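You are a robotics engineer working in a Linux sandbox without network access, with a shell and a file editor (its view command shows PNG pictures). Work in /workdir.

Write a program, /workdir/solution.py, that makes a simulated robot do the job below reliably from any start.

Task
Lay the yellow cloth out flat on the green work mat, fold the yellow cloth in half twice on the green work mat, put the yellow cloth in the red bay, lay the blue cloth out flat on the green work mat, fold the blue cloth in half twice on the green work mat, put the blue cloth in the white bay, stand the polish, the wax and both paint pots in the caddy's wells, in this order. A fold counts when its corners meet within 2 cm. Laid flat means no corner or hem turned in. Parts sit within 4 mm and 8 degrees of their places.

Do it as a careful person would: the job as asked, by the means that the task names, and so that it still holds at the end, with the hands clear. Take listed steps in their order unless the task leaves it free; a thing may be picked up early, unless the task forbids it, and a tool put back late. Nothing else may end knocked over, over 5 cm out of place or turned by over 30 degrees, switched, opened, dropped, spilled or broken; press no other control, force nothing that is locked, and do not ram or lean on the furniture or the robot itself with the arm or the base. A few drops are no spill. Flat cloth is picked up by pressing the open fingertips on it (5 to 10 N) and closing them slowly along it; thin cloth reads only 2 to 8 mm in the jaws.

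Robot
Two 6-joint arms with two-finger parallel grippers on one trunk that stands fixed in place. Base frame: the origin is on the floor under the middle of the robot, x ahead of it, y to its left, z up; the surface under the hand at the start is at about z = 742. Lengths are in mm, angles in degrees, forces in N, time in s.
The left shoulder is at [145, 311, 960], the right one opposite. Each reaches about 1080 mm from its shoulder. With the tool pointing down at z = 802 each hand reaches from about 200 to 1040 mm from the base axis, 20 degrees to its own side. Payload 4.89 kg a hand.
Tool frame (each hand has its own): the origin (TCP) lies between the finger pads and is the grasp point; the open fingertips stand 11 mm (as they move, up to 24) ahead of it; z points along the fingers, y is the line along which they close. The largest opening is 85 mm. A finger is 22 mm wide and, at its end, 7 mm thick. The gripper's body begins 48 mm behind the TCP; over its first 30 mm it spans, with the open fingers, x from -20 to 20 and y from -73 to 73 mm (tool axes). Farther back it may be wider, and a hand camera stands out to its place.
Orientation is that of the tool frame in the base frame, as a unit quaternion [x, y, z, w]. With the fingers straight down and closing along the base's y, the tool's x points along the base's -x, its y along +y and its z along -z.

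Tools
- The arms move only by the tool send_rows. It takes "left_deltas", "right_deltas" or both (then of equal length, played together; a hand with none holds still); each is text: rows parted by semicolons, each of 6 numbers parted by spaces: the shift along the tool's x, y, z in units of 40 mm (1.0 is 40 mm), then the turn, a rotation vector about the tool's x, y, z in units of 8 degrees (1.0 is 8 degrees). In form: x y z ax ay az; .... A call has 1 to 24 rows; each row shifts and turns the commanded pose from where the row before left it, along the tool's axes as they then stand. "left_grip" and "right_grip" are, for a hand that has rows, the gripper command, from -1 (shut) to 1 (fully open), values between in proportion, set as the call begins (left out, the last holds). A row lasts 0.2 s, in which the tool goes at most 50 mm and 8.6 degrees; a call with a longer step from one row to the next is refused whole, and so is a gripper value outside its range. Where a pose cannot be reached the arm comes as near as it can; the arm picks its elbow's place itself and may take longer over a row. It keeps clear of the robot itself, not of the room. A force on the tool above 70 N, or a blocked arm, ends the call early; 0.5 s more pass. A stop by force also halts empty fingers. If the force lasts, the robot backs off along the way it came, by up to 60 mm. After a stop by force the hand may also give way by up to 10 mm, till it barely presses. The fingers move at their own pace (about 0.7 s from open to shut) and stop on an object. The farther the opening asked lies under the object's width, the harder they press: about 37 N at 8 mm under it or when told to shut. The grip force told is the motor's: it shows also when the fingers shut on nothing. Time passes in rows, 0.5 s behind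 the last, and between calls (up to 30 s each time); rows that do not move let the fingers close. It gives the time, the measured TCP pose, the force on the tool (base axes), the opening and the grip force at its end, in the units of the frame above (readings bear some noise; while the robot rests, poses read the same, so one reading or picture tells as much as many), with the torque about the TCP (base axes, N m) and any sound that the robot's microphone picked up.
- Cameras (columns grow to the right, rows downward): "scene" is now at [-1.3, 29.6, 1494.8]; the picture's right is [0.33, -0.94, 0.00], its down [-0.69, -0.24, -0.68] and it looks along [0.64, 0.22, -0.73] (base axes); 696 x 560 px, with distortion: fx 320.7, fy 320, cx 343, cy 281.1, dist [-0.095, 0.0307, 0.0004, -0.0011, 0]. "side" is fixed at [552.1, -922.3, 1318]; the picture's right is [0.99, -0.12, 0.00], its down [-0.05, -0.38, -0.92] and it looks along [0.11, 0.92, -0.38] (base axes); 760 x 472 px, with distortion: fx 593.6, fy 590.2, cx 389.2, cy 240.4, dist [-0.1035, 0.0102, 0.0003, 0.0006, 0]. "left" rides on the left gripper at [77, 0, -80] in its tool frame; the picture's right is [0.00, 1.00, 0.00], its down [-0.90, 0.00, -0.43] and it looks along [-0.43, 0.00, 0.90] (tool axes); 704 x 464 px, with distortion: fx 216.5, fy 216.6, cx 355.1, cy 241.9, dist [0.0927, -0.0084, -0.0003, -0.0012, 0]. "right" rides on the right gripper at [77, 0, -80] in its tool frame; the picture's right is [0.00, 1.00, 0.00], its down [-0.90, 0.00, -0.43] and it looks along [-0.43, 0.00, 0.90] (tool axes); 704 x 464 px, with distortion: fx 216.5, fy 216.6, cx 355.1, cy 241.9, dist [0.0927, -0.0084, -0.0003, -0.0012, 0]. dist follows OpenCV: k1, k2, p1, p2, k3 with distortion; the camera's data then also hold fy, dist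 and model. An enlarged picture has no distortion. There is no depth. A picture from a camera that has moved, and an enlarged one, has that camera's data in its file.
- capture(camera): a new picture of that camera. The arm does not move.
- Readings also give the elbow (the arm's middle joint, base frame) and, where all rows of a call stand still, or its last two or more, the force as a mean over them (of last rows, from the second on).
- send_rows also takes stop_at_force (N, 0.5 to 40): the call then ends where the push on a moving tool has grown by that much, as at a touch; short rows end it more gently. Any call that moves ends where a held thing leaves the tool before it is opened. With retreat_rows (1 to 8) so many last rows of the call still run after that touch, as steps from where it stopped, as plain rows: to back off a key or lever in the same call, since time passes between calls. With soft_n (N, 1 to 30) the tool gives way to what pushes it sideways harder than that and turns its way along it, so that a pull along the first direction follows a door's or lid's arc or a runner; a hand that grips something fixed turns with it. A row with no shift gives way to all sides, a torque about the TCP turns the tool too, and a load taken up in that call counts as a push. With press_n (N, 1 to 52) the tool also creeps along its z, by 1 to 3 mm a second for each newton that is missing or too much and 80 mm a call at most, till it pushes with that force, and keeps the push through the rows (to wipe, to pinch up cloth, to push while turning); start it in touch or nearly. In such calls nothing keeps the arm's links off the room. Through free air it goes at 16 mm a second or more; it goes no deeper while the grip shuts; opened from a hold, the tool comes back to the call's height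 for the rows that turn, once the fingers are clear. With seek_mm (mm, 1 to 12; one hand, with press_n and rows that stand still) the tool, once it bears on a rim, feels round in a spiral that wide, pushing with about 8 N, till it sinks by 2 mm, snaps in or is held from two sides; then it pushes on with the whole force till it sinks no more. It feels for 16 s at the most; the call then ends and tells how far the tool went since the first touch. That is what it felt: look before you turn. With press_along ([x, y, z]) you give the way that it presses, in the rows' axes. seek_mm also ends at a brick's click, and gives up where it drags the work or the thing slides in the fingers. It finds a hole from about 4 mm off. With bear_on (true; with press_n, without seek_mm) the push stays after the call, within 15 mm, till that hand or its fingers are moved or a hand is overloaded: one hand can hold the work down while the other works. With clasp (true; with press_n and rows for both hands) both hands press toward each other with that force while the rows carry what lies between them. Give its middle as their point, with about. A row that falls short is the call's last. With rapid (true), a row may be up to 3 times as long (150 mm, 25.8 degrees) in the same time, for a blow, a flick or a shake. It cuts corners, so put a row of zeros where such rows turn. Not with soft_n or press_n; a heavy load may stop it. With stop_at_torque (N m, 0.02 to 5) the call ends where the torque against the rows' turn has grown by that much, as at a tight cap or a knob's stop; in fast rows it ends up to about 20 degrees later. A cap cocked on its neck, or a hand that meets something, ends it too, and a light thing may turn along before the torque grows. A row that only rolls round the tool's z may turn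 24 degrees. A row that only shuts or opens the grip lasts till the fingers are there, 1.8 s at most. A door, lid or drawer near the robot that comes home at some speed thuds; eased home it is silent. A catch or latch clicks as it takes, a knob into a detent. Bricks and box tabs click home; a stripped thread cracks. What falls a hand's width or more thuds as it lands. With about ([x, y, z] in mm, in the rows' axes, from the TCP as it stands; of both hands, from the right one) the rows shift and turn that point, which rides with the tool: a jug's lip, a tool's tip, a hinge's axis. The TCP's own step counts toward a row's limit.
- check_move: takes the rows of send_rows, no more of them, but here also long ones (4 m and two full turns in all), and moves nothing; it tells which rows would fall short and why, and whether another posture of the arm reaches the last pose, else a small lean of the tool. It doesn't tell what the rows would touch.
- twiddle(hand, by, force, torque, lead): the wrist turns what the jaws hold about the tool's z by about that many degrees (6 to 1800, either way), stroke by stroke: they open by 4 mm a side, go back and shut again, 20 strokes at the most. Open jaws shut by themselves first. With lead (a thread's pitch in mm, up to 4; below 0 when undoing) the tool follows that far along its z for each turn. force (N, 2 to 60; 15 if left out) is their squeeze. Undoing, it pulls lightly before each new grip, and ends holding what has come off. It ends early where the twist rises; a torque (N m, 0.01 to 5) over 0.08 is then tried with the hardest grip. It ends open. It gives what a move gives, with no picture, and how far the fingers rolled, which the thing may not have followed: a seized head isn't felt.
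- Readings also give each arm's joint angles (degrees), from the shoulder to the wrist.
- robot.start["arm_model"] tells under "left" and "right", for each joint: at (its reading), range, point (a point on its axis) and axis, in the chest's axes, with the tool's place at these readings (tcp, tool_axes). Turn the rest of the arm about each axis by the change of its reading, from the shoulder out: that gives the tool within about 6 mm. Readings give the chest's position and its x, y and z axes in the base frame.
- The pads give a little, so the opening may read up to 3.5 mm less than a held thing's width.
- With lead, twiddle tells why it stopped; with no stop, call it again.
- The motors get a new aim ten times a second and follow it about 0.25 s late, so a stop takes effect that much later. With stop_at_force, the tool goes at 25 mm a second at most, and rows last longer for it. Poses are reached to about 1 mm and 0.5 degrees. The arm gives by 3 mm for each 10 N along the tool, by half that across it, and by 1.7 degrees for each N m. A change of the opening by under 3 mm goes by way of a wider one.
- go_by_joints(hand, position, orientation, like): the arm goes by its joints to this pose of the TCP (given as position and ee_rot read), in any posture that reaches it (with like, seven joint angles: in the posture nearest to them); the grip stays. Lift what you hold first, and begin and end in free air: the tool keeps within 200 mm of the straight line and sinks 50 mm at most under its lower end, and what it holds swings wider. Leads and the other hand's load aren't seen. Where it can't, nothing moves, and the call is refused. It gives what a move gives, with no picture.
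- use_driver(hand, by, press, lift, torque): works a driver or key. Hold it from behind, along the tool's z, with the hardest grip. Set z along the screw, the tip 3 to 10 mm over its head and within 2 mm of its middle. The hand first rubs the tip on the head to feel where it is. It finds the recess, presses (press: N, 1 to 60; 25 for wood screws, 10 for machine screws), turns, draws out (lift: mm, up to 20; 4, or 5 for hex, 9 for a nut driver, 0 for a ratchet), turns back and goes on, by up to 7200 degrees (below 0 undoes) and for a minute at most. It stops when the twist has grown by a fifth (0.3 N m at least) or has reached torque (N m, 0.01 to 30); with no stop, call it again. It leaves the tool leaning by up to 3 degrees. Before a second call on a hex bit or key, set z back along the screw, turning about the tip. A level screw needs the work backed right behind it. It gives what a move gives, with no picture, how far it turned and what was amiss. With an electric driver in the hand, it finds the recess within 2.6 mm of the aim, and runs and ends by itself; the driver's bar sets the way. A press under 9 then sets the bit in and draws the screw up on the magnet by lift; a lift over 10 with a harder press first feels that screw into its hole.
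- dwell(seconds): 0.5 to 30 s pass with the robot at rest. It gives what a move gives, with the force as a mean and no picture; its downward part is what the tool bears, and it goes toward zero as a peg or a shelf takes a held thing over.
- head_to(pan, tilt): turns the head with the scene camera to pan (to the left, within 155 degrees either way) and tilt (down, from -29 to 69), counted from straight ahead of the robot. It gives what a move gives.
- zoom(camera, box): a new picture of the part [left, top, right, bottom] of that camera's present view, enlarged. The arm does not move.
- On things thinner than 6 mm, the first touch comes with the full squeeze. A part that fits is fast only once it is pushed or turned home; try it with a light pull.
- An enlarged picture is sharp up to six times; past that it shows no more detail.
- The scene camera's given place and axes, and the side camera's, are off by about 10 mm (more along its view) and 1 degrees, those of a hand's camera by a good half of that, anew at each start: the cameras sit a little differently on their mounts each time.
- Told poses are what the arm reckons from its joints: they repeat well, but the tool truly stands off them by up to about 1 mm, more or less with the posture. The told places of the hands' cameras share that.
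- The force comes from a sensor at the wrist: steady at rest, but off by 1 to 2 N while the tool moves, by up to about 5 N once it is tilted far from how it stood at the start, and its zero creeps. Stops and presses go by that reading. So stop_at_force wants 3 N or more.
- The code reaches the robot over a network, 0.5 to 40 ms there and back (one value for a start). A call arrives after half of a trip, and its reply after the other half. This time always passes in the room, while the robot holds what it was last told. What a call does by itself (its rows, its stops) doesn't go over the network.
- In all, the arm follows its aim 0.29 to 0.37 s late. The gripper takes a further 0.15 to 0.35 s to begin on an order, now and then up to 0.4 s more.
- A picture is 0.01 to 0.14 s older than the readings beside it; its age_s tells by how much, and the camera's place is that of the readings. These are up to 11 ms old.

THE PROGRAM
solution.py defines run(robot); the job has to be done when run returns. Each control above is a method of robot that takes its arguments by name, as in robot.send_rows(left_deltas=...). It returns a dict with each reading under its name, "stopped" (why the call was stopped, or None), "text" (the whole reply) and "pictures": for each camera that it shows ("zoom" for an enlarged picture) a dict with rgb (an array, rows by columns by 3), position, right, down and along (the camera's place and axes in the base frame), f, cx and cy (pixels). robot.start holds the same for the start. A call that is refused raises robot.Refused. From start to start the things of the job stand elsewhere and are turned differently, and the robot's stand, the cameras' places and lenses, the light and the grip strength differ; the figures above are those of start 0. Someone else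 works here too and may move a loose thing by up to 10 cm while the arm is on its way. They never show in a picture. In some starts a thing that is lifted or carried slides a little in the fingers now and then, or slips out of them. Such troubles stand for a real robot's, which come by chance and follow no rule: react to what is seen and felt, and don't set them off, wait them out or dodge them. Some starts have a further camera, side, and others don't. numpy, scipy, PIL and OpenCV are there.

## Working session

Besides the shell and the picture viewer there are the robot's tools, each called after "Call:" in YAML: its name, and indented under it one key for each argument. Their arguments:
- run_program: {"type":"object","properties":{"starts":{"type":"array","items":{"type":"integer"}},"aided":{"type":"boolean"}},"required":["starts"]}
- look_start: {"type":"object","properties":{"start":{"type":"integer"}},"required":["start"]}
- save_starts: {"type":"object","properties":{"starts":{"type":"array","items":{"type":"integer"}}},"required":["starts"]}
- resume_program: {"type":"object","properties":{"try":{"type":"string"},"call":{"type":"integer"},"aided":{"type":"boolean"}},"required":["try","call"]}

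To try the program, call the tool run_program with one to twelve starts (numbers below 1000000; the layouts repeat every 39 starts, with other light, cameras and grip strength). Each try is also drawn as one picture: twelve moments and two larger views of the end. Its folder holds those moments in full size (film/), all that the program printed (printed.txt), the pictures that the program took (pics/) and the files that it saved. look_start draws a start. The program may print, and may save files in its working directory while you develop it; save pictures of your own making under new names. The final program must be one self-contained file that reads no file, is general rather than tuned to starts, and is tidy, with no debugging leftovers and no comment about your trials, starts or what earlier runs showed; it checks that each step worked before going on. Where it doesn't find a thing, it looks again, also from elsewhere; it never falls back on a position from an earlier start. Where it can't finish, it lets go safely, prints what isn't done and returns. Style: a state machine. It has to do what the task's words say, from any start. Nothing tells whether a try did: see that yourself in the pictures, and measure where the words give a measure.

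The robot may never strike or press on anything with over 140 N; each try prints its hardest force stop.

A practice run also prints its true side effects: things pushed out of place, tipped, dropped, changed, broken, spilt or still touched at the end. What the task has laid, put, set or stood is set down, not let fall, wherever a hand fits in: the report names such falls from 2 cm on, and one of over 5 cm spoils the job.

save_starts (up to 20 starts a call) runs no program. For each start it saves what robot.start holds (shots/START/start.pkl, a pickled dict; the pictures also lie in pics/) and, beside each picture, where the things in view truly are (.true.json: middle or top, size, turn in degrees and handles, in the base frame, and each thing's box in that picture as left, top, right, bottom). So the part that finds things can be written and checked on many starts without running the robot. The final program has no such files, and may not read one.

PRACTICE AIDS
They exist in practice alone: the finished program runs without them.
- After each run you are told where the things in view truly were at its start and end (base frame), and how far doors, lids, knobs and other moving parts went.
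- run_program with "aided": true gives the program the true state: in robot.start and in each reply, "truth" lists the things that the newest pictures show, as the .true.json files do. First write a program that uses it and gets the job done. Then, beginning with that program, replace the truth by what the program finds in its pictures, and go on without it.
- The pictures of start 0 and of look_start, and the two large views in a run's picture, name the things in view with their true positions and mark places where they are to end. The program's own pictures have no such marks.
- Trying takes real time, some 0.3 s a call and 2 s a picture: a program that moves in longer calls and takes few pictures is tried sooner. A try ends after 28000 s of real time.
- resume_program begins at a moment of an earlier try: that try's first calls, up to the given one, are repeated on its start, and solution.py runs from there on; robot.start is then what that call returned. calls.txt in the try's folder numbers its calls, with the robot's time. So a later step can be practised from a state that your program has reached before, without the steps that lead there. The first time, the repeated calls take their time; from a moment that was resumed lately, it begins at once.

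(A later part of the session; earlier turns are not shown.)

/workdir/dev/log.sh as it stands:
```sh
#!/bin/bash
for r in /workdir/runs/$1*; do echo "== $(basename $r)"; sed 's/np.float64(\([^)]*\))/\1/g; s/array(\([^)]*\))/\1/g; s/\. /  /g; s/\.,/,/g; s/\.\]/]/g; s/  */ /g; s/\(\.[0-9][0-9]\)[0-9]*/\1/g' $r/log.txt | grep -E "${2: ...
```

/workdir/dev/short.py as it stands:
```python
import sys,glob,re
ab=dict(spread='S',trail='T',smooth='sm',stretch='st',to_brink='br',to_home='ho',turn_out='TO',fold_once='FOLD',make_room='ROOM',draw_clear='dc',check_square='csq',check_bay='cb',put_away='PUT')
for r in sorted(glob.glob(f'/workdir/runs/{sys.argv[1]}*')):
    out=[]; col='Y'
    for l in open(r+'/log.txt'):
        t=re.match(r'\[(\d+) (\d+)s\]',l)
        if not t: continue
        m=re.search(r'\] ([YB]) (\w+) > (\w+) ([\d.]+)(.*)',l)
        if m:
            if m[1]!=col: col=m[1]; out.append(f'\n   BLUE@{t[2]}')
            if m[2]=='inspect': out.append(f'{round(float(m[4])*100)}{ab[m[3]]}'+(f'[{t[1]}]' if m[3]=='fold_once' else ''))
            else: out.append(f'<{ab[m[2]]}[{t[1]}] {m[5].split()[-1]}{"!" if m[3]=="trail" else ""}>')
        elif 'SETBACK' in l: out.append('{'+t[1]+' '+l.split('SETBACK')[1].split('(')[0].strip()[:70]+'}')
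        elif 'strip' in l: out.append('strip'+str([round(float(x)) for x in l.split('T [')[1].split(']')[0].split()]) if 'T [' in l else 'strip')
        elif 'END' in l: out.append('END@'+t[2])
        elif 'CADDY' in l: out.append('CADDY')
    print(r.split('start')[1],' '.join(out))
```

Call:
run_program:
  starts: [1001,1003,1005,1006,1009,1010,1015,1017,1021,1025,1029,1035]
  aided: true

```text
start 1001: the program ran to its end; ended at 960 s after 510 calls; force stops 0; side effects: none; picture: runs/101_start1001/film.png
truly, at the start (base frame, mm): yellow cloth middle [430.0, 735.0, 756.0], its own corners [[339.0, 760.0, 755.0], [407.0, 722.0, 741.0], [487.0, 661.0, 741.0], [526.0, 792.0, 742.0]], 27% lying open; green work mat top [490.0, 295.0, 742.0], turned -90.0 degrees; red bay top [389.0, 103.0, 746.0], turned -90.0 degrees; blue cloth middle [656.0, 683.0, 754.0], its own corners [[552.0, 688.0, 749.0], [632.0, 645.0, 741.0], [757.0, 627.0, 741.0], [635.0, 775.0, 742.0]], 33% lying open; white bay top [617.0, 103.0, 746.0], turned -90.0 degrees; polish bottle middle [534.0, 528.0, 786.0], turned -145.0 degrees; wax tin middle [652.0, 345.0, 760.0], turned 89.0 degrees; paint pot middle [528.0, 273.0, 762.0], turned -122.0 degrees; paint pot middle [578.0, 462.0, 762.0], turned -6.0 degrees; polishing caddy middle [503.0, 103.0, 752.0], turned -90.0 degrees; instruction sheet middle [385.0, -150.0, 750.0], its own corners [[273.0, -87.0, 750.0], [288.0, -235.0, 750.0], [497.0, -213.0, 750.0], [482.0, -66.0, 750.0]], 100% lying open
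truly, at the end (base frame, mm): yellow cloth middle [391.0, 96.0, 751.0], its own corners [[452.0, 158.0, 749.0], [452.0, 154.0, 747.0], [448.0, 153.0, 754.0], [447.0, 160.0, 753.0]], 25% lying open; green work mat top [490.0, 295.0, 742.0], turned -90.0 degrees; red bay top [389.0, 103.0, 746.0], turned -90.0 degrees; blue cloth middle [656.0, 683.0, 754.0], its own corners [[552.0, 688.0, 749.0], [632.0, 645.0, 741.0], [757.0, 627.0, 741.0], [635.0, 775.0, 742.0]], 33% lying open; white bay top [617.0, 103.0, 746.0], turned -90.0 degrees; polish bottle middle [765.0, 485.0, 784.0], turned -145.0 degrees; wax tin middle [766.0, 325.0, 758.0], turned 89.0 degrees; paint pot middle [767.0, 245.0, 760.0], turned -122.0 degrees; paint pot middle [766.0, 405.0, 760.0], turned -6.0 degrees; instruction sheet middle [385.0, -150.0, 750.0], its own corners [[273.0, -87.0, 750.0], [288.0, -235.0, 750.0], [497.0, -213.0, 750.0], [482.0, -66.0, 750.0]], 100% lying open; polishing caddy middle [503.0, 103.0, 752.0], turned -90.0 degrees; parts scale tare button middle [579.0, -305.0, 769.0], slid to -0.0 (shut 0.0, open 2.0); parts scale middle [665.0, -250.0, 759.0], turned -90.0 degrees; art brush middle [650.0, -392.0, 755.0], turned -1.0 degrees; art brush middle [665.0, -420.0, 755.0], turned 2.0 degrees
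truly, parts that move: parts scale tare button slides from 0 (shut) to 2 (open) mm: -0 at the start, -0 to -0 on the way, -0 at the end

start 1003: the program ran to its end; ended at 929 s after 490 calls; force stops 0; side effects: none; picture: runs/101_start1003/film.png
truly, at the start (base frame, mm): yellow cloth middle [437.0, 650.0, 755.0], its own corners [[392.0, 727.0, 741.0], [395.0, 635.0, 741.0], [443.0, 548.0, 741.0], [547.0, 713.0, 744.0]], 35% lying open; green work mat top [490.0, 195.0, 742.0], turned -90.0 degrees; red bay top [389.0, 3.0, 746.0], turned -90.0 degrees; blue cloth middle [698.0, 587.0, 755.0], its own corners [[599.0, 582.0, 742.0], [685.0, 565.0, 741.0], [819.0, 559.0, 741.0], [667.0, 684.0, 744.0]], 35% lying open; white bay top [617.0, 3.0, 746.0], turned -90.0 degrees; polish bottle middle [593.0, 392.0, 786.0], turned -30.0 degrees; wax tin middle [610.0, 273.0, 760.0], turned -164.0 degrees; paint pot middle [678.0, 311.0, 762.0], turned -34.0 degrees; paint pot middle [610.0, 193.0, 762.0], turned 147.0 degrees; polishing caddy middle [503.0, 3.0, 752.0], turned -90.0 degrees; instruction sheet middle [385.0, -250.0, 750.0], its own corners [[273.0, -187.0, 750.0], [288.0, -335.0, 750.0], [497.0, -313.0, 750.0], [482.0, -165.0, 750.0]], 100% lying open; desk lamp middle [846.0, -225.0, 978.0], turned -78.0 degrees
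truly, at the end (base frame, mm): yellow cloth middle [387.0, -5.0, 751.0], its own corners [[443.0, 57.0, 748.0], [447.0, 55.0, 750.0], [452.0, 53.0, 753.0], [445.0, 50.0, 747.0]], 24% lying open; green work mat top [490.0, 195.0, 742.0], turned -90.0 degrees; red bay top [389.0, 3.0, 746.0], turned -90.0 degrees; blue cloth middle [621.0, -6.0, 751.0], its own corners [[685.0, 49.0, 753.0], [684.0, 51.0, 749.0], [683.0, 50.0, 748.0], [683.0, 47.0, 747.0]], 24% lying open; white bay top [617.0, 3.0, 746.0], turned -90.0 degrees; polish bottle middle [504.0, 63.0, 790.0], turned 90.0 degrees; wax tin middle [503.0, -52.0, 764.0], turned -29.0 degrees; paint pot middle [504.0, 23.0, 766.0], turned 57.0 degrees; paint pot middle [504.0, -10.0, 766.0], turned -122.0 degrees; instruction sheet middle [385.0, -250.0, 750.0], its own corners [[273.0, -187.0, 750.0], [288.0, -335.0, 750.0], [497.0, -313.0, 750.0], [482.0, -165.0, 750.0]], 100% lying open; parts scale tare button middle [579.0, -405.0, 769.0], slid to -0.0 (shut 0.0, open 2.0); polishing caddy middle [503.0, 3.0, 752.0], turned -90.0 degrees; parts scale middle [665.0, -350.0, 759.0], turned -90.0 degrees; art brush middle [650.0, -492.0, 755.0], turned -1.0 degrees; art brush middle [665.0, -520.0, 755.0], turned 2.0 degrees
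truly, parts that move: parts scale tare button slides from 0 (shut) to 2 (open) mm: -0 at the start, -0 to -0 on the way, -0 at the end
Done.

start 1005: the program ran to its end; ended at 963 s after 484 calls; force stops 0; side effects: none; picture: runs/101_start1005/film.png
truly, at the start (base frame, mm): yellow cloth middle [396.0, 704.0, 755.0], its own corners [[314.0, 721.0, 742.0], [382.0, 680.0, 741.0], [452.0, 642.0, 741.0], [495.0, 763.0, 742.0]], 27% lying open; green work mat top [490.0, 295.0, 742.0], turned -90.0 degrees; red bay top [389.0, 103.0, 746.0], turned -90.0 degrees; blue cloth middle [620.0, 673.0, 756.0], its own corners [[509.0, 682.0, 745.0], [607.0, 638.0, 741.0], [739.0, 620.0, 741.0], [634.0, 747.0, 741.0]], 33% lying open; white bay top [617.0, 103.0, 746.0], turned -90.0 degrees; polish bottle middle [681.0, 380.0, 786.0], turned -111.0 degrees; wax tin middle [623.0, 573.0, 760.0], turned -163.0 degrees; paint pot middle [468.0, 252.0, 762.0], turned -177.0 degrees; paint pot middle [671.0, 249.0, 762.0], turned -7.0 degrees; polishing caddy middle [503.0, 103.0, 752.0], turned -90.0 degrees; instruction sheet middle [385.0, -150.0, 750.0], its own corners [[273.0, -87.0, 750.0], [288.0, -235.0, 750.0], [497.0, -213.0, 750.0], [482.0, -66.0, 750.0]], 100% lying open; parts scale middle [665.0, -250.0, 759.0], turned -90.0 degrees; parts scale tare button middle [579.0, -305.0, 769.0], slid to -0.0 (shut 0.0, open 2.0)
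truly, at the end (base frame, mm): yellow cloth middle [379.0, 95.0, 752.0], its own corners [[431.0, 164.0, 752.0], [432.0, 157.0, 747.0], [428.0, 153.0, 763.0], [425.0, 165.0, 756.0]], 24% lying open; green work mat top [490.0, 295.0, 742.0], turned -90.0 degrees; red bay top [389.0, 103.0, 746.0], turned -90.0 degrees; blue cloth middle [513.0, 369.0, 744.0], its own corners [[638.0, 496.0, 743.0], [403.0, 475.0, 752.0], [388.0, 243.0, 743.0], [638.0, 244.0, 743.0]], 96% lying open; white bay top [617.0, 103.0, 746.0], turned -90.0 degrees; polish bottle middle [754.0, 405.0, 784.0], turned -114.0 degrees; wax tin middle [766.0, 484.0, 758.0], turned -163.0 degrees; paint pot middle [765.0, 324.0, 760.0], turned -177.0 degrees; paint pot middle [765.0, 243.0, 760.0], turned -7.0 degrees; instruction sheet middle [385.0, -150.0, 750.0], its own corners [[273.0, -87.0, 750.0], [288.0, -235.0, 750.0], [497.0, -213.0, 750.0], [482.0, -66.0, 750.0]], 100% lying open; parts scale tare button middle [579.0, -305.0, 769.0], slid to -0.0 (shut 0.0, open 2.0); polishing caddy middle [503.0, 103.0, 752.0], turned -90.0 degrees; parts scale middle [665.0, -250.0, 759.0], turned -90.0 degrees; art brush middle [650.0, -392.0, 755.0], turned -1.0 degrees; art brush middle [665.0, -420.0, 755.0], turned 2.0 degrees
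truly, parts that move: parts scale tare button slides from 0 (shut) to 2 (open) mm: -0 at the start, -0 to -0 on the way, -0 at the end

start 1006: the program ran to its end; ended at 961 s after 477 calls; force stops 0; side effects: none; picture: runs/101_start1006/film.png
truly, at the start (base frame, mm): yellow cloth middle [455.0, 610.0, 753.0], its own corners [[376.0, 665.0, 741.0], [428.0, 595.0, 741.0], [525.0, 531.0, 741.0], [557.0, 676.0, 743.0]], 31% lying open; green work mat top [540.0, 195.0, 742.0], turned -90.0 degrees; red bay top [439.0, 3.0, 746.0], turned -90.0 degrees; blue cloth middle [712.0, 601.0, 752.0], its own corners [[618.0, 636.0, 748.0], [682.0, 571.0, 740.0], [835.0, 531.0, 741.0], [722.0, 676.0, 740.0]], 38% lying open; white bay top [667.0, 3.0, 746.0], turned -90.0 degrees; polish bottle middle [691.0, 444.0, 786.0], turned -170.0 degrees; wax tin middle [630.0, 344.0, 760.0], turned 101.0 degrees; paint pot middle [598.0, 436.0, 762.0], turned 145.0 degrees; paint pot middle [730.0, 493.0, 762.0], turned 2.0 degrees; polishing caddy middle [553.0, 3.0, 752.0], turned -90.0 degrees
truly, at the end (base frame, mm): yellow cloth middle [438.0, -5.0, 750.0], its own corners [[506.0, 43.0, 750.0], [499.0, 56.0, 748.0], [495.0, 59.0, 748.0], [495.0, 54.0, 747.0]], 26% lying open; green work mat top [540.0, 195.0, 742.0], turned -90.0 degrees; red bay top [439.0, 3.0, 746.0], turned -90.0 degrees; blue cloth middle [426.0, 276.0, 744.0], its own corners [[317.0, 413.0, 744.0], [564.0, 386.0, 745.0], [533.0, 138.0, 743.0], [339.0, 206.0, 752.0]], 95% lying open; white bay top [667.0, 3.0, 746.0], turned -90.0 degrees; polish bottle middle [815.0, 387.0, 784.0], turned -170.0 degrees; wax tin middle [815.0, 306.0, 758.0], turned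 101.0 degrees; paint pot middle [796.0, 226.0, 760.0], turned 145.0 degrees; paint pot middle [816.0, 146.0, 760.0], turned 2.0 degrees; instruction sheet middle [435.0, -250.0, 750.0], its own corners [[323.0, -187.0, 750.0], [338.0, -335.0, 750.0], [547.0, -313.0, 750.0], [532.0, -165.0, 750.0]], 100% lying open; parts scale tare button middle [629.0, -405.0, 769.0], slid to -0.0 (shut 0.0, open 2.0); polishing caddy middle [553.0, 3.0, 752.0], turned -90.0 degrees; parts scale middle [715.0, -350.0, 759.0], turned -90.0 degrees; art brush middle [700.0, -492.0, 755.0], turned -1.0 degrees
truly, parts that move: parts scale tare button slides from 0 (shut) to 2 (open) mm: -0 at the start, -0 to -0 on the way, -0 at the end

start 1009: the program ran to its end; ended at 974 s after 483 calls; force stops 0; side effects: none; picture: runs/101_start1009/film.png
truly, at the start (base frame, mm): yellow cloth middle [484.0, 664.0, 756.0], its own corners [[437.0, 738.0, 741.0], [455.0, 658.0, 741.0], [510.0, 559.0, 741.0], [597.0, 712.0, 742.0]], 31% lying open; green work mat top [540.0, 245.0, 742.0], turned -90.0 degrees; red bay top [439.0, 53.0, 746.0], turned -90.0 degrees; blue cloth middle [699.0, 638.0, 756.0], its own corners [[609.0, 655.0, 742.0], [682.0, 623.0, 742.0], [800.0, 570.0, 741.0], [694.0, 732.0, 742.0]], 31% lying open; white bay top [667.0, 53.0, 746.0], turned -90.0 degrees; polish bottle middle [676.0, 461.0, 786.0], turned 15.0 degrees; wax tin middle [679.0, 396.0, 760.0], turned 159.0 degrees; paint pot middle [646.0, 303.0, 762.0], turned -171.0 degrees; paint pot middle [620.0, 352.0, 762.0], turned -100.0 degrees; polishing caddy middle [553.0, 53.0, 752.0], turned -90.0 degrees; instruction sheet middle [435.0, -200.0, 750.0],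 its own corners [[323.0, -137.0, 750.0], [338.0, -285.0, 750.0], [547.0, -263.0, 750.0], [532.0, -116.0, 750.0]], 100% lying open
truly, at the end (base frame, mm): yellow cloth middle [589.0, 323.0, 744.0], its own corners [[715.0, 451.0, 743.0], [466.0, 451.0, 743.0], [465.0, 198.0, 743.0], [670.0, 236.0, 743.0]], 95% lying open; green work mat top [540.0, 245.0, 742.0], turned -90.0 degrees; red bay top [439.0, 53.0, 746.0], turned -90.0 degrees; blue cloth middle [699.0, 638.0, 756.0], its own corners [[609.0, 655.0, 742.0], [682.0, 623.0, 742.0], [800.0, 570.0, 741.0], [694.0, 732.0, 742.0]], 31% lying open; white bay top [667.0, 53.0, 746.0], turned -90.0 degrees; polish bottle middle [817.0, 433.0, 784.0], turned 14.0 degrees; wax tin middle [816.0, 353.0, 758.0], turned 163.0 degrees; paint pot middle [816.0, 274.0, 760.0], turned -171.0 degrees; paint pot middle [816.0, 193.0, 760.0], turned -100.0 degrees; polishing caddy middle [553.0, 53.0, 752.0], turned -90.0 degrees
truly, parts that move: parts scale tare button slides from 0 (shut) to 2 (open) mm: -0 at the start, -0 to -0 on the way, -0 at the end

start 1010: the program ran to its end; ended at 988 s after 498 calls; force stops 0; side effects: pk blue cloth is still touched; picture: runs/101_start1010/film.png
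truly, at the start (base frame, mm): yellow cloth middle [470.0, 589.0, 756.0], its own corners [[383.0, 622.0, 742.0], [444.0, 574.0, 741.0], [520.0, 507.0, 741.0], [566.0, 655.0, 743.0]], 28% lying open; green work mat top [540.0, 145.0, 742.0], turned -90.0 degrees; red bay top [439.0, -47.0, 746.0], turned -90.0 degrees; blue cloth middle [674.0, 527.0, 755.0], its own corners [[599.0, 567.0, 743.0], [642.0, 494.0, 741.0], [723.0, 464.0, 747.0], [690.0, 614.0, 740.0]], 30% lying open; white bay top [667.0, -47.0, 746.0], turned -90.0 degrees; polish bottle middle [550.0, 298.0, 786.0], turned 52.0 degrees; wax tin middle [602.0, 167.0, 760.0], turned 107.0 degrees; paint pot middle [572.0, 229.0, 762.0], turned -160.0 degrees; paint pot middle [681.0, 149.0, 762.0], turned 32.0 degrees; polishing caddy middle [553.0, -47.0, 752.0], turned -90.0 degrees; instruction sheet middle [435.0, -300.0, 750.0], its own corners [[323.0, -237.0, 750.0], [338.0, -385.0, 750.0], [547.0, -363.0, 750.0], [532.0, -215.0, 750.0]], 100% lying open
truly, at the end (base frame, mm): yellow cloth middle [437.0, -55.0, 752.0], its own corners [[503.0, -4.0, 753.0], [500.0, -5.0, 747.0], [499.0, 2.0, 747.0], [500.0, 0.0, 751.0]], 24% lying open; green work mat top [540.0, 145.0, 742.0], turned -90.0 degrees; red bay top [439.0, -47.0, 746.0], turned -90.0 degrees; blue cloth middle [571.0, 142.0, 750.0], its own corners [[632.0, 21.0, 764.0], [626.0, 22.0, 756.0], [633.0, 269.0, 743.0], [632.0, 263.0, 754.0]], 49% lying open; white bay top [667.0, -47.0, 746.0], turned -90.0 degrees; polish bottle middle [815.0, 334.0, 784.0], turned 52.0 degrees; wax tin middle [816.0, 94.0, 758.0], turned 107.0 degrees; paint pot middle [822.0, 254.0, 760.0], turned -162.0 degrees; paint pot middle [815.0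, 174.0, 760.0], turned 32.0 degrees; polishing caddy middle [553.0, -47.0, 752.0], turned -90.0 degrees; instruction sheet middle [435.0, -300.0, 750.0], its own corners [[323.0, -237.0, 750.0], [338.0, -385.0, 750.0], [547.0, -363.0, 750.0], [532.0, -215.0, 750.0]], 100% lying open
truly, parts that move: parts scale tare button slides from 0 (shut) to 2 (open) mm: -0 at the start, -0 to -0 on the way, -0 at the end

start 1015: the program ran to its end; ended at 973 s after 474 calls; force stops 0; side effects: none; picture: runs/101_start1015/film.png
truly, at the start (base frame, mm): yellow cloth middle [447.0, 550.0, 758.0], its own corners [[382.0, 616.0, 741.0], [414.0, 538.0, 741.0], [475.0, 456.0, 741.0], [435.0, 563.0, 782.0]], 22% lying open; green work mat top [540.0, 145.0, 742.0], turned -90.0 degrees; red bay top [439.0, -47.0, 746.0], turned -90.0 degrees; blue cloth middle [648.0, 536.0, 755.0], its own corners [[562.0, 569.0, 743.0], [625.0, 511.0, 740.0], [766.0, 472.0, 741.0], [627.0, 625.0, 743.0]], 34% lying open; white bay top [667.0, -47.0, 746.0], turned -90.0 degrees; polish bottle middle [669.0, 364.0, 786.0], turned 91.0 degrees; wax tin middle [658.0, 205.0, 760.0], turned -129.0 degrees; paint pot middle [537.0, 312.0, 762.0], turned -36.0 degrees; paint pot middle [650.0, 114.0, 762.0], turned 90.0 degrees; polishing caddy middle [553.0, -47.0, 752.0], turned -90.0 degrees
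truly, at the end (base frame, mm): yellow cloth middle [433.0, -57.0, 752.0], its own corners [[491.0, 6.0, 752.0], [493.0, 4.0, 754.0], [488.0, 1.0, 747.0], [489.0, 4.0, 751.0]], 23% lying open; green work mat top [540.0, 145.0, 742.0], turned -90.0 degrees; red bay top [439.0, -47.0, 746.0], turned -90.0 degrees; blue cloth middle [500.0, 225.0, 749.0], its own corners [[410.0, 103.0, 759.0], [524.0, 100.0, 743.0], [650.0, 313.0, 743.0], [405.0, 338.0, 743.0]], 67% lying open; white bay top [667.0, -47.0, 746.0], turned -90.0 degrees; polish bottle middle [815.0, 337.0, 784.0], turned 90.0 degrees; wax tin middle [816.0, 176.0, 758.0], turned -129.0 degrees; paint pot middle [817.0, 257.0, 760.0], turned -36.0 degrees; paint pot middle [816.0, 96.0, 760.0], turned 91.0 degrees; polishing caddy middle [553.0, -47.0, 752.0], turned -90.0 degrees; instruction sheet middle [435.0, -300.0, 750.0], its own corners [[323.0, -237.0, 750.0], [338.0, -385.0, 750.0], [547.0, -363.0, 750.0], [532.0, -216.0, 750.0]], 100% lying open
truly, parts that move: parts scale tare button slides from 0 (shut) to 2 (open) mm: -0 at the start, -0 to -0 on the way, -0 at the end

start 1017: the program ran to its end; ended at 962 s after 470 calls; force stops 0; side effects: none; picture: runs/101_start1017/film.png
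truly, at the start (base frame, mm): yellow cloth middle [577.0, 703.0, 756.0], its own corners [[480.0, 740.0, 741.0], [544.0, 689.0, 741.0], [641.0, 622.0, 741.0], [671.0, 777.0, 742.0]], 30% lying open; green work mat top [640.0, 245.0, 742.0], turned -90.0 degrees; red bay top [539.0, 53.0, 746.0], turned -90.0 degrees; blue cloth middle [812.0, 651.0, 760.0], its own corners [[738.0, 684.0, 742.0], [803.0, 614.0, 740.0], [829.0, 606.0, 799.0], [817.0, 724.0, 741.0]], 25% lying open; white bay top [767.0, 53.0, 746.0], turned -90.0 degrees; polish bottle middle [688.0, 466.0, 786.0], turned -144.0 degrees; wax tin middle [761.0, 314.0, 760.0], turned 63.0 degrees; paint pot middle [783.0, 449.0, 762.0], turned 24.0 degrees; paint pot middle [746.0, 232.0, 762.0], turned 134.0 degrees; polishing caddy middle [653.0, 53.0, 752.0], turned -90.0 degrees; instruction sheet middle [535.0, -200.0, 750.0], its own corners [[423.0, -138.0, 750.0], [438.0, -285.0, 750.0], [647.0, -263.0, 750.0], [632.0, -116.0, 750.0]], 100% lying open
truly, at the end (base frame, mm): yellow cloth middle [586.0, 322.0, 744.0], its own corners [[450.0, 203.0, 743.0], [472.0, 452.0, 743.0], [722.0, 440.0, 743.0], [701.0, 195.0, 749.0]], 93% lying open; green work mat top [640.0, 245.0, 742.0], turned -90.0 degrees; red bay top [539.0, 53.0, 746.0], turned -90.0 degrees; blue cloth middle [812.0, 651.0, 760.0], its own corners [[738.0, 684.0, 742.0], [803.0, 614.0, 740.0], [829.0, 606.0, 799.0], [817.0, 724.0, 741.0]], 25% lying open; white bay top [767.0, 53.0, 746.0], turned -90.0 degrees; polish bottle middle [916.0, 434.0, 784.0], turned -144.0 degrees; wax tin middle [916.0, 274.0, 758.0], turned 62.0 degrees; paint pot middle [916.0, 354.0, 760.0], turned 24.0 degrees; paint pot middle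 [917.0, 194.0, 760.0], turned 134.0 degrees; polishing caddy middle [653.0, 53.0, 752.0], turned -90.0 degrees; instruction sheet middle [535.0, -200.0, 750.0], its own corners [[423.0, -138.0, 750.0], [438.0, -285.0, 750.0], [647.0, -263.0, 750.0], [632.0, -116.0, 750.0]], 100% lying open
truly, parts that move: parts scale tare button slides from 0 (shut) to 2 (open) mm: -0 at the start, -0 to -0 on the way, -0 at the end; desk lamp switch slides from 0 (shut) to 2 (open) mm: -0 at the start, -0 to -0 on the way, -0 at the end

start 1021: the program ran to its end; ended at 984 s after 489 calls; force stops 0; side effects: none; picture: runs/101_start1021/film.png
truly, at the start (base frame, mm): yellow cloth middle [406.0, 541.0, 757.0], its own corners [[321.0, 556.0, 741.0], [392.0, 521.0, 741.0], [491.0, 490.0, 741.0], [453.0, 644.0, 746.0]], 28% lying open; green work mat top [490.0, 95.0, 742.0], turned -90.0 degrees; red bay top [389.0, -97.0, 746.0], turned -90.0 degrees; blue cloth middle [655.0, 468.0, 755.0], its own corners [[579.0, 498.0, 743.0], [635.0, 410.0, 741.0], [661.0, 408.0, 741.0], [671.0, 538.0, 741.0]], 26% lying open; white bay top [617.0, -97.0, 746.0], turned -90.0 degrees; polish bottle middle [636.0, 297.0, 786.0], turned -59.0 degrees; wax tin middle [720.0, 235.0, 760.0], turned -144.0 degrees; paint pot middle [545.0, 117.0, 762.0], turned -25.0 degrees; paint pot middle [468.0, 132.0, 762.0], turned 175.0 degrees; polishing caddy middle [503.0, -97.0, 752.0], turned -90.0 degrees
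truly, at the end (base frame, mm): yellow cloth middle [395.0, -103.0, 753.0], its own corners [[444.0, -52.0, 751.0], [462.0, -56.0, 747.0], [463.0, -55.0, 748.0], [464.0, -58.0, 747.0]], 23% lying open; green work mat top [490.0, 95.0, 742.0], turned -90.0 degrees; red bay top [389.0, -97.0, 746.0], turned -90.0 degrees; blue cloth middle [655.0, 468.0, 755.0], its own corners [[579.0, 498.0, 743.0], [635.0, 410.0, 741.0], [661.0, 408.0, 741.0], [671.0, 538.0, 741.0]], 26% lying open; white bay top [617.0, -97.0, 746.0], turned -90.0 degrees; polish bottle middle [766.0, 126.0, 784.0], turned -59.0 degrees; wax tin middle [765.0, 206.0, 758.0], turned -144.0 degrees; paint pot middle [766.0, 47.0, 760.0], turned -25.0 degrees; paint pot middle [766.0, 286.0, 760.0], turned 175.0 degrees; polishing caddy middle [503.0, -97.0, 752.0], turned -90.0 degrees; instruction sheet middle [385.0, -350.0, 750.0], its own corners [[273.0, -287.0, 750.0], [288.0, -435.0, 750.0], [497.0, -413.0, 750.0], [482.0, -266.0, 750.0]], 100% lying open; parts scale tare button middle [579.0, -505.0, 769.0], slid to -0.0 (shut 0.0, open 2.0); parts scale middle [665.0, -450.0, 759.0], turned -90.0 degrees
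truly, parts that move: parts scale tare button slides from 0 (shut) to 2 (open) mm: -0 at the start, -0 to -0 on the way, -0 at the end

start 1025: the program ran to its end; ended at 979 s after 481 calls; force stops 0; side effects: none; picture: runs/101_start1025/film.png
truly, at the start (base frame, mm): yellow cloth middle [529.0, 625.0, 754.0], its own corners [[444.0, 659.0, 741.0], [507.0, 595.0, 741.0], [586.0, 547.0, 741.0], [615.0, 716.0, 743.0]], 32% lying open; green work mat top [590.0, 195.0, 742.0], turned -90.0 degrees; red bay top [489.0, 3.0, 746.0], turned -90.0 degrees; blue cloth middle [784.0, 588.0, 753.0], its own corners [[690.0, 617.0, 744.0], [747.0, 555.0, 740.0], [910.0, 524.0, 741.0], [777.0, 685.0, 744.0]], 36% lying open; white bay top [717.0, 3.0, 746.0], turned -90.0 degrees; polish bottle middle [806.0, 360.0, 786.0], turned 31.0 degrees; wax tin middle [698.0, 282.0, 760.0], turned 16.0 degrees; paint pot middle [585.0, 196.0, 762.0], turned -77.0 degrees; paint pot middle [735.0, 189.0, 762.0], turned 90.0 degrees; polishing caddy middle [603.0, 3.0, 752.0], turned -90.0 degrees; instruction sheet middle [485.0, -250.0, 750.0], its own corners [[373.0, -187.0, 750.0], [388.0, -335.0, 750.0], [597.0, -313.0, 750.0], [582.0, -166.0, 750.0]], 100% lying open
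truly, at the end (base frame, mm): yellow cloth middle [491.0, -1.0, 751.0], its own corners [[558.0, 51.0, 747.0], [556.0, 53.0, 748.0], [557.0, 55.0, 750.0], [544.0, 57.0, 752.0]], 24% lying open; green work mat top [590.0, 195.0, 742.0], turned -90.0 degrees; red bay top [489.0, 3.0, 746.0], turned -90.0 degrees; blue cloth middle [719.0, -5.0, 752.0], its own corners [[780.0, 51.0, 750.0], [781.0, 45.0, 749.0], [782.0, 52.0, 753.0], [779.0, 56.0, 751.0]], 24% lying open; white bay top [717.0, 3.0, 746.0], turned -90.0 degrees; polish bottle middle [602.0, 62.0, 790.0], turned 166.0 degrees; wax tin middle [866.0, 305.0, 758.0], turned 16.0 degrees; paint pot middle [867.0, 144.0, 760.0], turned -77.0 degrees; paint pot middle [865.0, 225.0, 760.0], turned 90.0 degrees; polishing caddy middle [603.0, 3.0, 752.0], turned -90.0 degrees; instruction sheet middle [485.0, -250.0, 750.0], its own corners [[373.0, -187.0, 750.0], [388.0, -335.0, 750.0], [597.0, -313.0, 750.0], [582.0, -166.0, 750.0]], 100% lying open; parts scale tare button middle [679.0, -405.0, 769.0], slid to -0.0 (shut 0.0, open 2.0); parts scale middle [765.0, -350.0, 759.0], turned -90.0 degrees
truly, parts that move: parts scale tare button slides from 0 (shut) to 2 (open) mm: -0 at the start, -0 to -0 on the way, -0 at the end; desk lamp switch slides from 0 (shut) to 2 (open) mm: -0 at the start, -0 to -0 on the way, -0 at the end

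start 1029: the program ran to its end; ended at 964 s after 478 calls; force stops 0; side effects: none; picture: runs/101_start1029/film.png
truly, at the start (base frame, mm): yellow cloth middle [449.0, 553.0, 755.0], its own corners [[381.0, 620.0, 741.0], [416.0, 543.0, 741.0], [477.0, 458.0, 741.0], [565.0, 586.0, 747.0]], 31% lying open; green work mat top [540.0, 145.0, 742.0], turned -90.0 degrees; red bay top [439.0, -47.0, 746.0], turned -90.0 degrees; blue cloth middle [661.0, 549.0, 755.0], its own corners [[557.0, 557.0, 741.0], [649.0, 536.0, 740.0], [804.0, 510.0, 741.0], [627.0, 639.0, 741.0]], 37% lying open; white bay top [667.0, -47.0, 746.0], turned -90.0 degrees; polish bottle middle [702.0, 213.0, 786.0], turned -83.0 degrees; wax tin middle [746.0, 332.0, 760.0], turned 0.0 degrees; paint pot middle [608.0, 398.0, 762.0], turned 85.0 degrees; paint pot middle [586.0, 250.0, 762.0], turned -79.0 degrees; polishing caddy middle [553.0, -47.0, 752.0], turned -90.0 degrees
truly, at the end (base frame, mm): yellow cloth middle [491.0, 263.0, 754.0], its own corners [[630.0, 368.0, 746.0], [423.0, 348.0, 743.0], [425.0, 99.0, 746.0], [453.0, 323.0, 742.0]], 42% lying open; green work mat top [540.0, 145.0, 742.0], turned -90.0 degrees; red bay top [439.0, -47.0, 746.0], turned -90.0 degrees; blue cloth middle [526.0, 340.0, 750.0], its own corners [[462.0, 290.0, 745.0], [506.0, 330.0, 756.0], [574.0, 391.0, 743.0], [667.0, 354.0, 747.0]], 46% lying open; white bay top [667.0, -47.0, 746.0], turned -90.0 degrees; polish bottle middle [815.0, 175.0, 784.0], turned -83.0 degrees; wax tin middle [816.0, 336.0, 758.0], turned 0.0 degrees; paint pot middle [816.0, 255.0, 760.0], turned 85.0 degrees; paint pot middle [817.0, 95.0, 760.0], turned -78.0 degrees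; instruction sheet middle [435.0, -300.0, 750.0], its own corners [[323.0, -237.0, 750.0], [338.0, -385.0, 750.0], [547.0, -363.0, 750.0], [532.0, -216.0, 750.0]], 100% lying open; parts scale tare button middle [629.0, -455.0, 769.0], slid to -0.0 (shut 0.0, open 2.0); polishing caddy middle [553.0, -47.0, 752.0], turned -90.0 degrees; parts scale middle [715.0, -400.0, 759.0], turned -90.0 degrees; art brush middle [700.0, -542.0, 755.0], turned -1.0 degrees
truly, parts that move: parts scale tare button slides from 0 (shut) to 2 (open) mm: -0 at the start, -0 to -0 on the way, -0 at the end

start 1035: the program ran to its end; ended at 988 s after 483 calls; force stops 0; side effects: none; picture: runs/101_start1035/film.png
truly, at the start (base frame, mm): yellow cloth middle [598.0, 636.0, 758.0], its own corners [[533.0, 714.0, 741.0], [551.0, 621.0, 741.0], [613.0, 543.0, 741.0], [603.0, 634.0, 774.0]], 30% lying open; green work mat top [690.0, 195.0, 742.0], turned -90.0 degrees; red bay top [589.0, 3.0, 746.0], turned -90.0 degrees; blue cloth middle [814.0, 589.0, 755.0], its own corners [[709.0, 631.0, 752.0], [783.0, 570.0, 741.0], [905.0, 505.0, 741.0], [839.0, 686.0, 742.0]], 33% lying open; white bay top [817.0, 3.0, 746.0], turned -90.0 degrees; polish bottle middle [814.0, 379.0, 786.0], turned -165.0 degrees; wax tin middle [726.0, 274.0, 760.0], turned -60.0 degrees; paint pot middle [792.0, 245.0, 762.0], turned 72.0 degrees; paint pot middle [707.0, 459.0, 762.0], turned -8.0 degrees; polishing caddy middle [703.0, 3.0, 752.0], turned -90.0 degrees; instruction sheet middle [585.0, -250.0, 750.0], its own corners [[473.0, -188.0, 750.0], [488.0, -335.0, 750.0], [697.0, -313.0, 750.0], [682.0, -166.0, 750.0]], 100% lying open
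truly, at the end (base frame, mm): yellow cloth middle [588.0, 6.0, 750.0], its own corners [[651.0, 63.0, 747.0], [649.0, 64.0, 750.0], [645.0, 66.0, 753.0], [646.0, 65.0, 754.0]], 25% lying open; green work mat top [690.0, 195.0, 742.0], turned -90.0 degrees; red bay top [590.0, 4.0, 746.0], turned -90.0 degrees; blue cloth middle [558.0, 272.0, 747.0], its own corners [[515.0, 432.0, 743.0], [577.0, 236.0, 742.0], [579.0, 105.0, 743.0], [688.0, 311.0, 754.0]], 57% lying open; white bay top [818.0, 5.0, 746.0], turned -90.0 degrees; polish bottle middle [966.0, 384.0, 784.0], turned -165.0 degrees; wax tin middle [966.0, 305.0, 758.0], turned -60.0 degrees; paint pot middle [966.0, 224.0, 760.0], turned 72.0 degrees; paint pot middle [967.0, 144.0, 760.0], turned -8.0 degrees; polishing caddy middle [704.0, 4.0, 752.0], turned -90.0 degrees; instruction sheet middle [585.0, -250.0, 750.0], its own corners [[473.0, -188.0, 750.0], [488.0, -335.0, 750.0], [697.0, -313.0, 750.0], [682.0, -166.0, 750.0]], 100% lying open
truly, parts that move: parts scale tare button slides from 0 (shut) to 2 (open) mm: -0 at the start, -0 to -0 on the way, -0 at the end; desk lamp switch slides from 0 (shut) to 2 (open) mm: -0 at the start, -0 to -0 on the way, -0 at the end
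```

```bash
cd /workdir; python3 dev/short.py 101 | cut -c1-1100; python3 /tmp/md.py 101 | cut -c1-130; dev/log.sh 101 '   tip|   tow' 40 100 | tr '\n' ' ' | sed 's/==/\n/g'
```

```text
1001 26T 31S 45S 89sm 103FOLD[123] strip[14, 27] 54dc 55S 63S 102FOLD[195] {211 fold_once the fingers took the yellow cloth off its middle} 95sm 103FOLD[227] strip[4, 9] <csq[263] 19> <cb[287] 15> 46S 54S 90sm 100st 101st 101st 101FOLD[376] 94st 101st 101st 100S 100sm 104FOLD[448] strip[2, 4] <csq[486] 7> <cb[510] 10>
1003 35T 39S 83S 91sm 104FOLD[127] strip[12, 29] 54dc 55S 64S 102FOLD[200] strip[7, 11] <csq[237] 12> <cb[262] 11> 
   BLUE@484 36T 43S 53dc 53S 50S 76S 93sm 104FOLD[368] strip[2, 16] <csq[406] 9> <cb[429] 7> END@929
1005 27T 42S 91sm 100st 103FOLD[120] strip[6, 19] <csq[158] 18> <cb[183] 17> 
   BLUE@339 32T 41S 71dc 77S 90sm 103br 90br 99TO 98br 100TO 104ho 103FOLD[317] strip[8, 16] <csq[354] 20!> 63S 48S 86sm 99dc 98S 90sm 103br 83S 96sm 101br
1006 30T 31S 61S 91sm 102FOLD[119] strip[12, 29] 54dc 54S 56S 93sm 103FOLD[202] strip[6, 13] <csq[241] 11> <cb[265] 20> 
   BLUE@518 38T 29S 42S 29S 52dc 54S 73S 78S 82sm 83st 86st 85st 86S 98sm 98dc 99S
1009 {29 clear_mat the fingers met something beside the wax} {31 clear_mat the wax is no longer where it was} 31T 34S 63S 86sm 94st 91st 92st 92S 94sm 97st 95st 94st 93S 96sm 99st 100br 100br 99TO 101ho 99st 103FOLD[318] strip[6, 9] <csq[356] 17> <cb[379] 32> 46S 69S 82S 90sm 101S 90sm
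1010 {51 clear_mat the fingers missed the paint pot} 29T 36S 93sm 102FOLD[107] strip[7, 9] <csq[144] 10> <cb[168] 18> 52S 51S {211 spread the yellow cloth is not in the fingers} 40S 47S 82S 92sm 103FOLD[280] strip[2, 4] <csq[317] 9> <cb[340] 9> 
   BLUE@685 30T 42S 54dc 54S 90sm 101FOLD[418] strip[12, 28] 54dc 54S 102FOLD[476]
1015 21T 33S 54dc 55S 82sm 97st 100st 103FOLD[146] strip[7, 9] <csq[182] 6> <cb[206] 7> 52S 48S 88sm 99st 103br 95br 93TO 95br 94TO 96ho 96st 102FOLD[347] 102FOLD[364] strip[3, 12] <csq[400] 10> <cb[424] 9> 
   BLUE@869 34T 40S 42S
1017 31T 34S {84 spread stopped in row 12} 20S 38S 40S 82S 89sm 101br 98br 98br 99TO 92br 93TO 92br 92TO 90ho 93st 101FOLD[277] strip[7, 10] <csq[315] 17> <cb[339] 10> 37S 56S 58S 91sm 100br 99TO 93br 93TO 94ho 94st
1021 28T 24S 57S 87sm 90st 92st 86st 92S 98sm 102FOLD[183] strip[5, 9] <csq[220] 10!> 40S 51S 66dc 72S 96sm 103FOLD[300] strip[4, 6] <csq[339] 5> <cb[364] 7> 53S 59dc 60S 97sm 103FOLD[431] strip[5, 9] <csq[467] 9>
1025 31T 38S 72dc 73S 92sm 102FOLD[124] strip[3, 16] <csq[164] 17> <cb[187] 16> 
   BLUE@365 36T 50S 73S 92sm 101br 100TO 104ho 103FOLD[282] strip[6, 8] <csq[319] 4> <cb[343] 8> 39S 90sm 100st 101st 103FOLD[402] strip[5, 7] <csq[438] 8> <cb[462] 11>
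1029 31T 33ROOM 22ROOM 40S 76ROOM 37T 41ROOM 49S {209 spread the fingers missed the cloth} 50S {231 spread the fingers missed the cloth} 50S {249 spread the fingers missed the cloth} 52S 56S 69S 91sm 97st 94st 96st 96S 82S 80S 86sm 93st 90S 75S 51dc 50S 42S
1035 29T 53S 53dc 52S 54S 55dc 55S 58S 83S 92sm 104FOLD[200] strip[10, 27] 55dc 55S 57S 92sm 102FOLD[282] strip[2, 3] <csq[319] 12> <cb[341] 9> 
   BLUE@686 33T 49S 99sm 102br 101TO 102ho 103FOLD[413] strip[9, 31] 55dc 55S 61S
101 1001 y c148 A skew  12  25  -9,  -6  -5, | | | 3sm 12fo
101 1003 y c151 A skew   8  28  -5,  -5  -8, | | | 8sm 8fo
101 1005 b c341 A skew  10   3   8,   0   6, |   7   1,   8 -10, 20 | | 10sm 9to 85to 16tu 31to 20tu 8to 10fo
101 1006 y c142 A skew  17  29  -1,  -6  -7, | | | 22sm 17fo
101 1010 y c131 A skew   9   2   9,  -4   2, |   4   9,   2   4, 10 |   0   5,   2   9,   7  -8, 18 | 26sm 9fo
101 1010 b c442 A skew  17  26   1,  -8  -2, | | | 29sm 17fo
101 1015 y c387 A skew   3   0   4,   1   0, |   2   2,   5   0, 10 |  -1  -3,   2   2,   4   0, 9 | 5sm 12st -8to 25to 24tu -51to
101 1017 y c302 A skew  11   4   6,  -3   2, |   7   1,   8  -7, 17 |  -2  -1,   4   1,   4  -4, 10 | 9sm 10to 12to 12to 20tu -52t
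101 1021 y c207 A skew   3   5   1,   2   5, |   2   7,   8  -1, 10 | | -0sm 3fo
101 1021 y c326 A skew  -4   2  -3,  -3  -1, |  -2  -2,   2  -5, 5 |   1  -6,  -1   1,  -2  -5, 7 | -14sm -4fo
101 1021 y c454 A skew   2   3   2,  -4   2, |  -5   4,  -1   0, 9 | | -17sm 2fo
101 1025 y c151 A skew  12   2   2,  16  -2, | -13   1,   3   4, 17 |   2  -2, -12   4,   1   2, 16 | 12sm 12fo
101 1035 y c306 A skew   6   1   2,   3   1, |  -4   1,   0  -1, 12 |   2  -1,  -4   2,  -3   1, 9 | 8sm 6fo
101 1035 b c437 A skew  11  28  -5,  -6  -6, | | | 11sm 10to 8tu 4to 11fo
101 1001 y c250 B skew  -0   2  -3,   0  -8, |   5  -5,   7  -5, 19 |   0  -3,   4  -2,   6  -4, 15 | -1fo -2sm 0fo
101 1001 y c473 B skew  -1  -1  -2,  -1  -3, |  -3   1,   0  -2, 7 |   0  -4,  -5   2,  -4  -5, 10 | -16sm 1fo
101 1003 y c224 B skew  -3   4  -5,   5  -8, |   5  -9,   8  -5, 12 |   2  -7,   4  -2,   9  -4, 11 | 3fo
101 1003 b c393 B skew  -8   1  -2,  -1  -5, |   2   0,   3  -3, 9 |   0  -3,   1   1,   2  -1, 7 | 6sm 8fo
101 1005 y c145 B skew  -0  -1  -3,  -3  -6, |  -3  -4,  -4 -10, 18 |   1  -7,  -6   1,  -3 -11, 17 | 10sm 11st 0fo
101 1006 y c228 B skew  -4  -3  -4,  -3  -2, |   4  -6,   3 -10, 11 |   0  -5,   4  -3,  11 -16, 20 | -11sm 4fo
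101 1009 y c343 B skew  12  -8  -3,  -4  -3, |   6  -8,   4 -11, 17 |  -6   3,  14 -10,  14 -22, 32 | -1sm -1st 9to 19to 18tu 21to
101 1010 y c304 B skew -11   1  -1,   1   0, |   3  -4,   5  -4, 9 |   1  -7,   1  -2,   4  -6, 9 | 4sm 11fo
101 1015 y c169 B skew  -6   2  -3,  -2  -8, |   5  -3,   5  -2, 6 |   1  -6,   1  -1,   1   1, 7 | 63sm 33st 19st 6fo
101 1025 b c306 B skew   0   1  -5,  -2  -5, |   2  -2,   1  -2, 4 |   1  -6,   1   1,   3  -4, 8 | 22sm 11to 9tu -3to -0fo
101 1025 b c425 B skew   2   2  -4,  -2  -3, |  -1   3,   1   0, 8 |   1  -6,  -1   5,   2   1, 11 | 15sm 14st 7st -2fo
101 1035 y c224 B skew   9 -25  10,  -6  -8, | | | 7sm 9fo

 101_start1001 
 101_start1003 
 101_start1005 
 101_start1006 
 101_start1009 
 101_start1010 
 101_start1015 
 101_start1017 
 101_start1021 
 101_start1025 
 101_start1029 
 101_start1035 
```

```bash
cd /workdir; dev/log.sh 101 'shortfall|check_bay >|\] bay|check_square > trail|\] tip|\] tow' 130 300 | sed -E 's/ [0-9]+s\]/]/' | tr '\n' ' ' | sed 's/==/\n==/g; s/\(\[[0-9]*\] tip\)/\n\1/g; s/check_bay > check_bay//g'
```

```text
== 101_start1001 
[127] tip 2 skew 12 
[199] tip 2 skew 2 
[229] tip 2 skew -1 [263] shortfall [4 0.3] [263] tow 64 [287] Y  0.25 [114 127 132 122] [0 0 1 5] u4.4 T 0.25 15 [287] bay ([-62.8, -82.5], [77.8, 58.9]) [287] shortfall [36.9 -0 ] 
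[380] tip 8 skew -2 
[452] tip 1 skew -2 [486] shortfall [3.2 0.8] [486] tow 64 [510] Y  0.24 [118 133 130 101] [2 7 2 3] u4.1 T 0.25 10 [510] bay ([-66.7, -76.7], [62 , 55.1]) [510] shortfall [-1.2 4.4] 
== 101_start1003 
[131] tip 2 skew 9 
[204] tip 2 skew -3 [237] shortfall [1.3 0.8] [237] tow 64 [262] Y  0.24 [114 123 134 111] [5 0 3 6] u5.5 T 0.24 11 [262] bay ([-68, -77], [64, 51]) [262] shortfall [-0 -0] 
[372] tip 4 skew -7 [406] shortfall [1.2 0.8] [406] tow 52 [429] B  0.24 [111 133 126 116] [3 5 3 1] u3.7 T 0.24 7 [429] bay ([-61, -80], [69, 50]) [429] shortfall [-0 -0] 
== 101_start1005 
[124] tip 2 skew 0 [158] shortfall [0.2 4.3] [158] tow 64 [183] Y  0.23 [116 131 128 105] [8 6 4 5] u3.7 T 0.24 17 [183] bay ([-83.1, -77.2], [51.1, 59.1]) [183] shortfall [-0 5.2] 
[321] tip 2 skew 10 [354] shortfall [-4.3 8.2] [354] B check_square > trail 0.27 [132 128 141 126] [1 3 8 2] u3.1 T 0.27 20 
== 101_start1006 
[123] tip 3 skew 17 
[206] tip 4 skew -4 [241] shortfall [1.6 8.4] [241] tow 64 [265] Y  0.26 [119 126 140 131] [4 2 9 4] u3.6 T 0.26 20 [265] bay ([-71 , -76.9], [66, 53]) [265] shortfall [-0 6.4] 
== 101_start1009 
[322] tip 1 skew 10 [356] shortfall [-5.7 13 ] [356] tow 64 [379] Y  0.25 [107 134 146 127] [ 5 0 14 1] u4.0 T 0.26 32 [379] bay ([-69.3, -84.5], [70.9, 51 ]) [379] shortfall [-0 14.9] 
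== 101_start1010 
[111] tip 3 skew 9 [144] shortfall [2.6 2.2] [144] tow 64 [168] Y  0.24 [113 133 132 130] [4 4 6 2] u3.8 T 0.25 18 [168] bay ([-79.1, -82.1], [56.2, 60.2]) [168] shortfall [-0 17.8] 
[284] tip 4 skew -10 [317] shortfall [2.4 0.1] [317] tow 64 [340] Y  0.23 [114 119 127 125] [6 5 3 2] u4.2 T 0.24 9 [340] bay ([-65.9, -80.8], [63.9, 50.9]) [340] shortfall [-0 2] 
[422] tip 4 skew 18 
[480] tip 1 skew 6 
== 101_start1015 
[150] tip 0 skew -5 [182] shortfall [ 0.7 -1 ] [182] tow 52 [206] Y  0.22 [103 132 126 108] [3 2 4 1] u7.9 T 0.23 7 [206] bay ([-61.6, -82 ], [64, 49]) [206] shortfall [34.1 -0 ] 
[351] tip 8 skew -10 
[366] tip 3 skew 3 [400] shortfall [6.2 1 ] [400] tow 52 [424] Y  0.24 [112 127 127 112] [1 2 3 2] u3.9 T 0.23 9 [424] bay ([-72 , -80.9], [54.7, 52 ]) [424] shortfall [-0 1.8] 
== 101_start1017 
[281] tip 1 skew 11 [315] shortfall [-1.7 1.9] [315] tow 64 [339] Y  0.24 [115 131 134 106] [1 6 3 6] u4.7 T 0.24 10 [339] bay ([-58.8, -82.8], [80.9, 62.8]) [339] shortfall [35 -0] 
== 101_start1021 
[187] tip 1 skew 5 [220] shortfall [-9.6 1.2] [220] Y check_square > trail 0.27 [134 134 137 126] [ 1 3 10 2] u3.3 T 0.26 10 
[304] tip 2 skew -4 [339] shortfall [-3 5.4] [339] tow 52 [364] Y  0.24 [114 136 123 130] [4 8 1 1] u5.4 T 0.24 7 [364] bay ([-59 , -80.1], [67.1, 54.1]) [364] shortfall [35.9 2.9] 
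[435] tip 2 skew 2 [467] shortfall [-3.1 4.2] [467] tow 52 
== 101_start1025 
[128] tip 1 skew 13 [164] shortfall [15 3.3] [164] tow 52 [187] Y  0.24 [112 129 126 132] [7 4 2 2] u4.9 T 0.24 16 [187] bay ([-60.1, -75.7], [67.1, 59.1]) [187] shortfall [ 9.9 -0 ] 
[286] tip 1 skew 1 [319] shortfall [2 4.2] [319] tow 64 [343] B  0.23 [120 133 125 103] [6 9 3 1] u4.1 T 0.24 8 [343] bay ([-63 , -82.6], [68.1, 57.1]) [343] shortfall [33.9 3.2] 
[406] tip 0 skew 2 [438] shortfall [1.9 1.5] [438] tow 64 [462] B  0.24 [110 129 125 117] [2 0 2 1] u4.0 T 0.24 11 [462] bay ([-63 , -81.1], [65, 53]) [462] shortfall [-0 3.7] 
== 101_start1029 
== 101_start1035 
[204] tip 2 skew 8 
[286] tip 2 skew 6 [319] shortfall [ 0.1 -1.5] [319] tow 52 [341] Y  0.25 [119 131 125 131] [4 3 4 0] u4.0 T 0.25 9 [341] bay ([-66.1, -66.7], [59.9, 63.1]) [341] shortfall [-0 -0] 
[417] tip 3 skew 11 
```

```bash
cd /workdir; python3 dev/sq2.py 101 6 0.62 'check_bay >' | tail -1; cp /tmp/m.png /tmp/m1.png; HALF=220 python3 dev/story.py 10 0.44 101_start1009:120-320 101_start1006:385-480 101_start1021:100-175 101_start1015:255-365 101_start1017:150-280 | tail -1
```

```text
57
```

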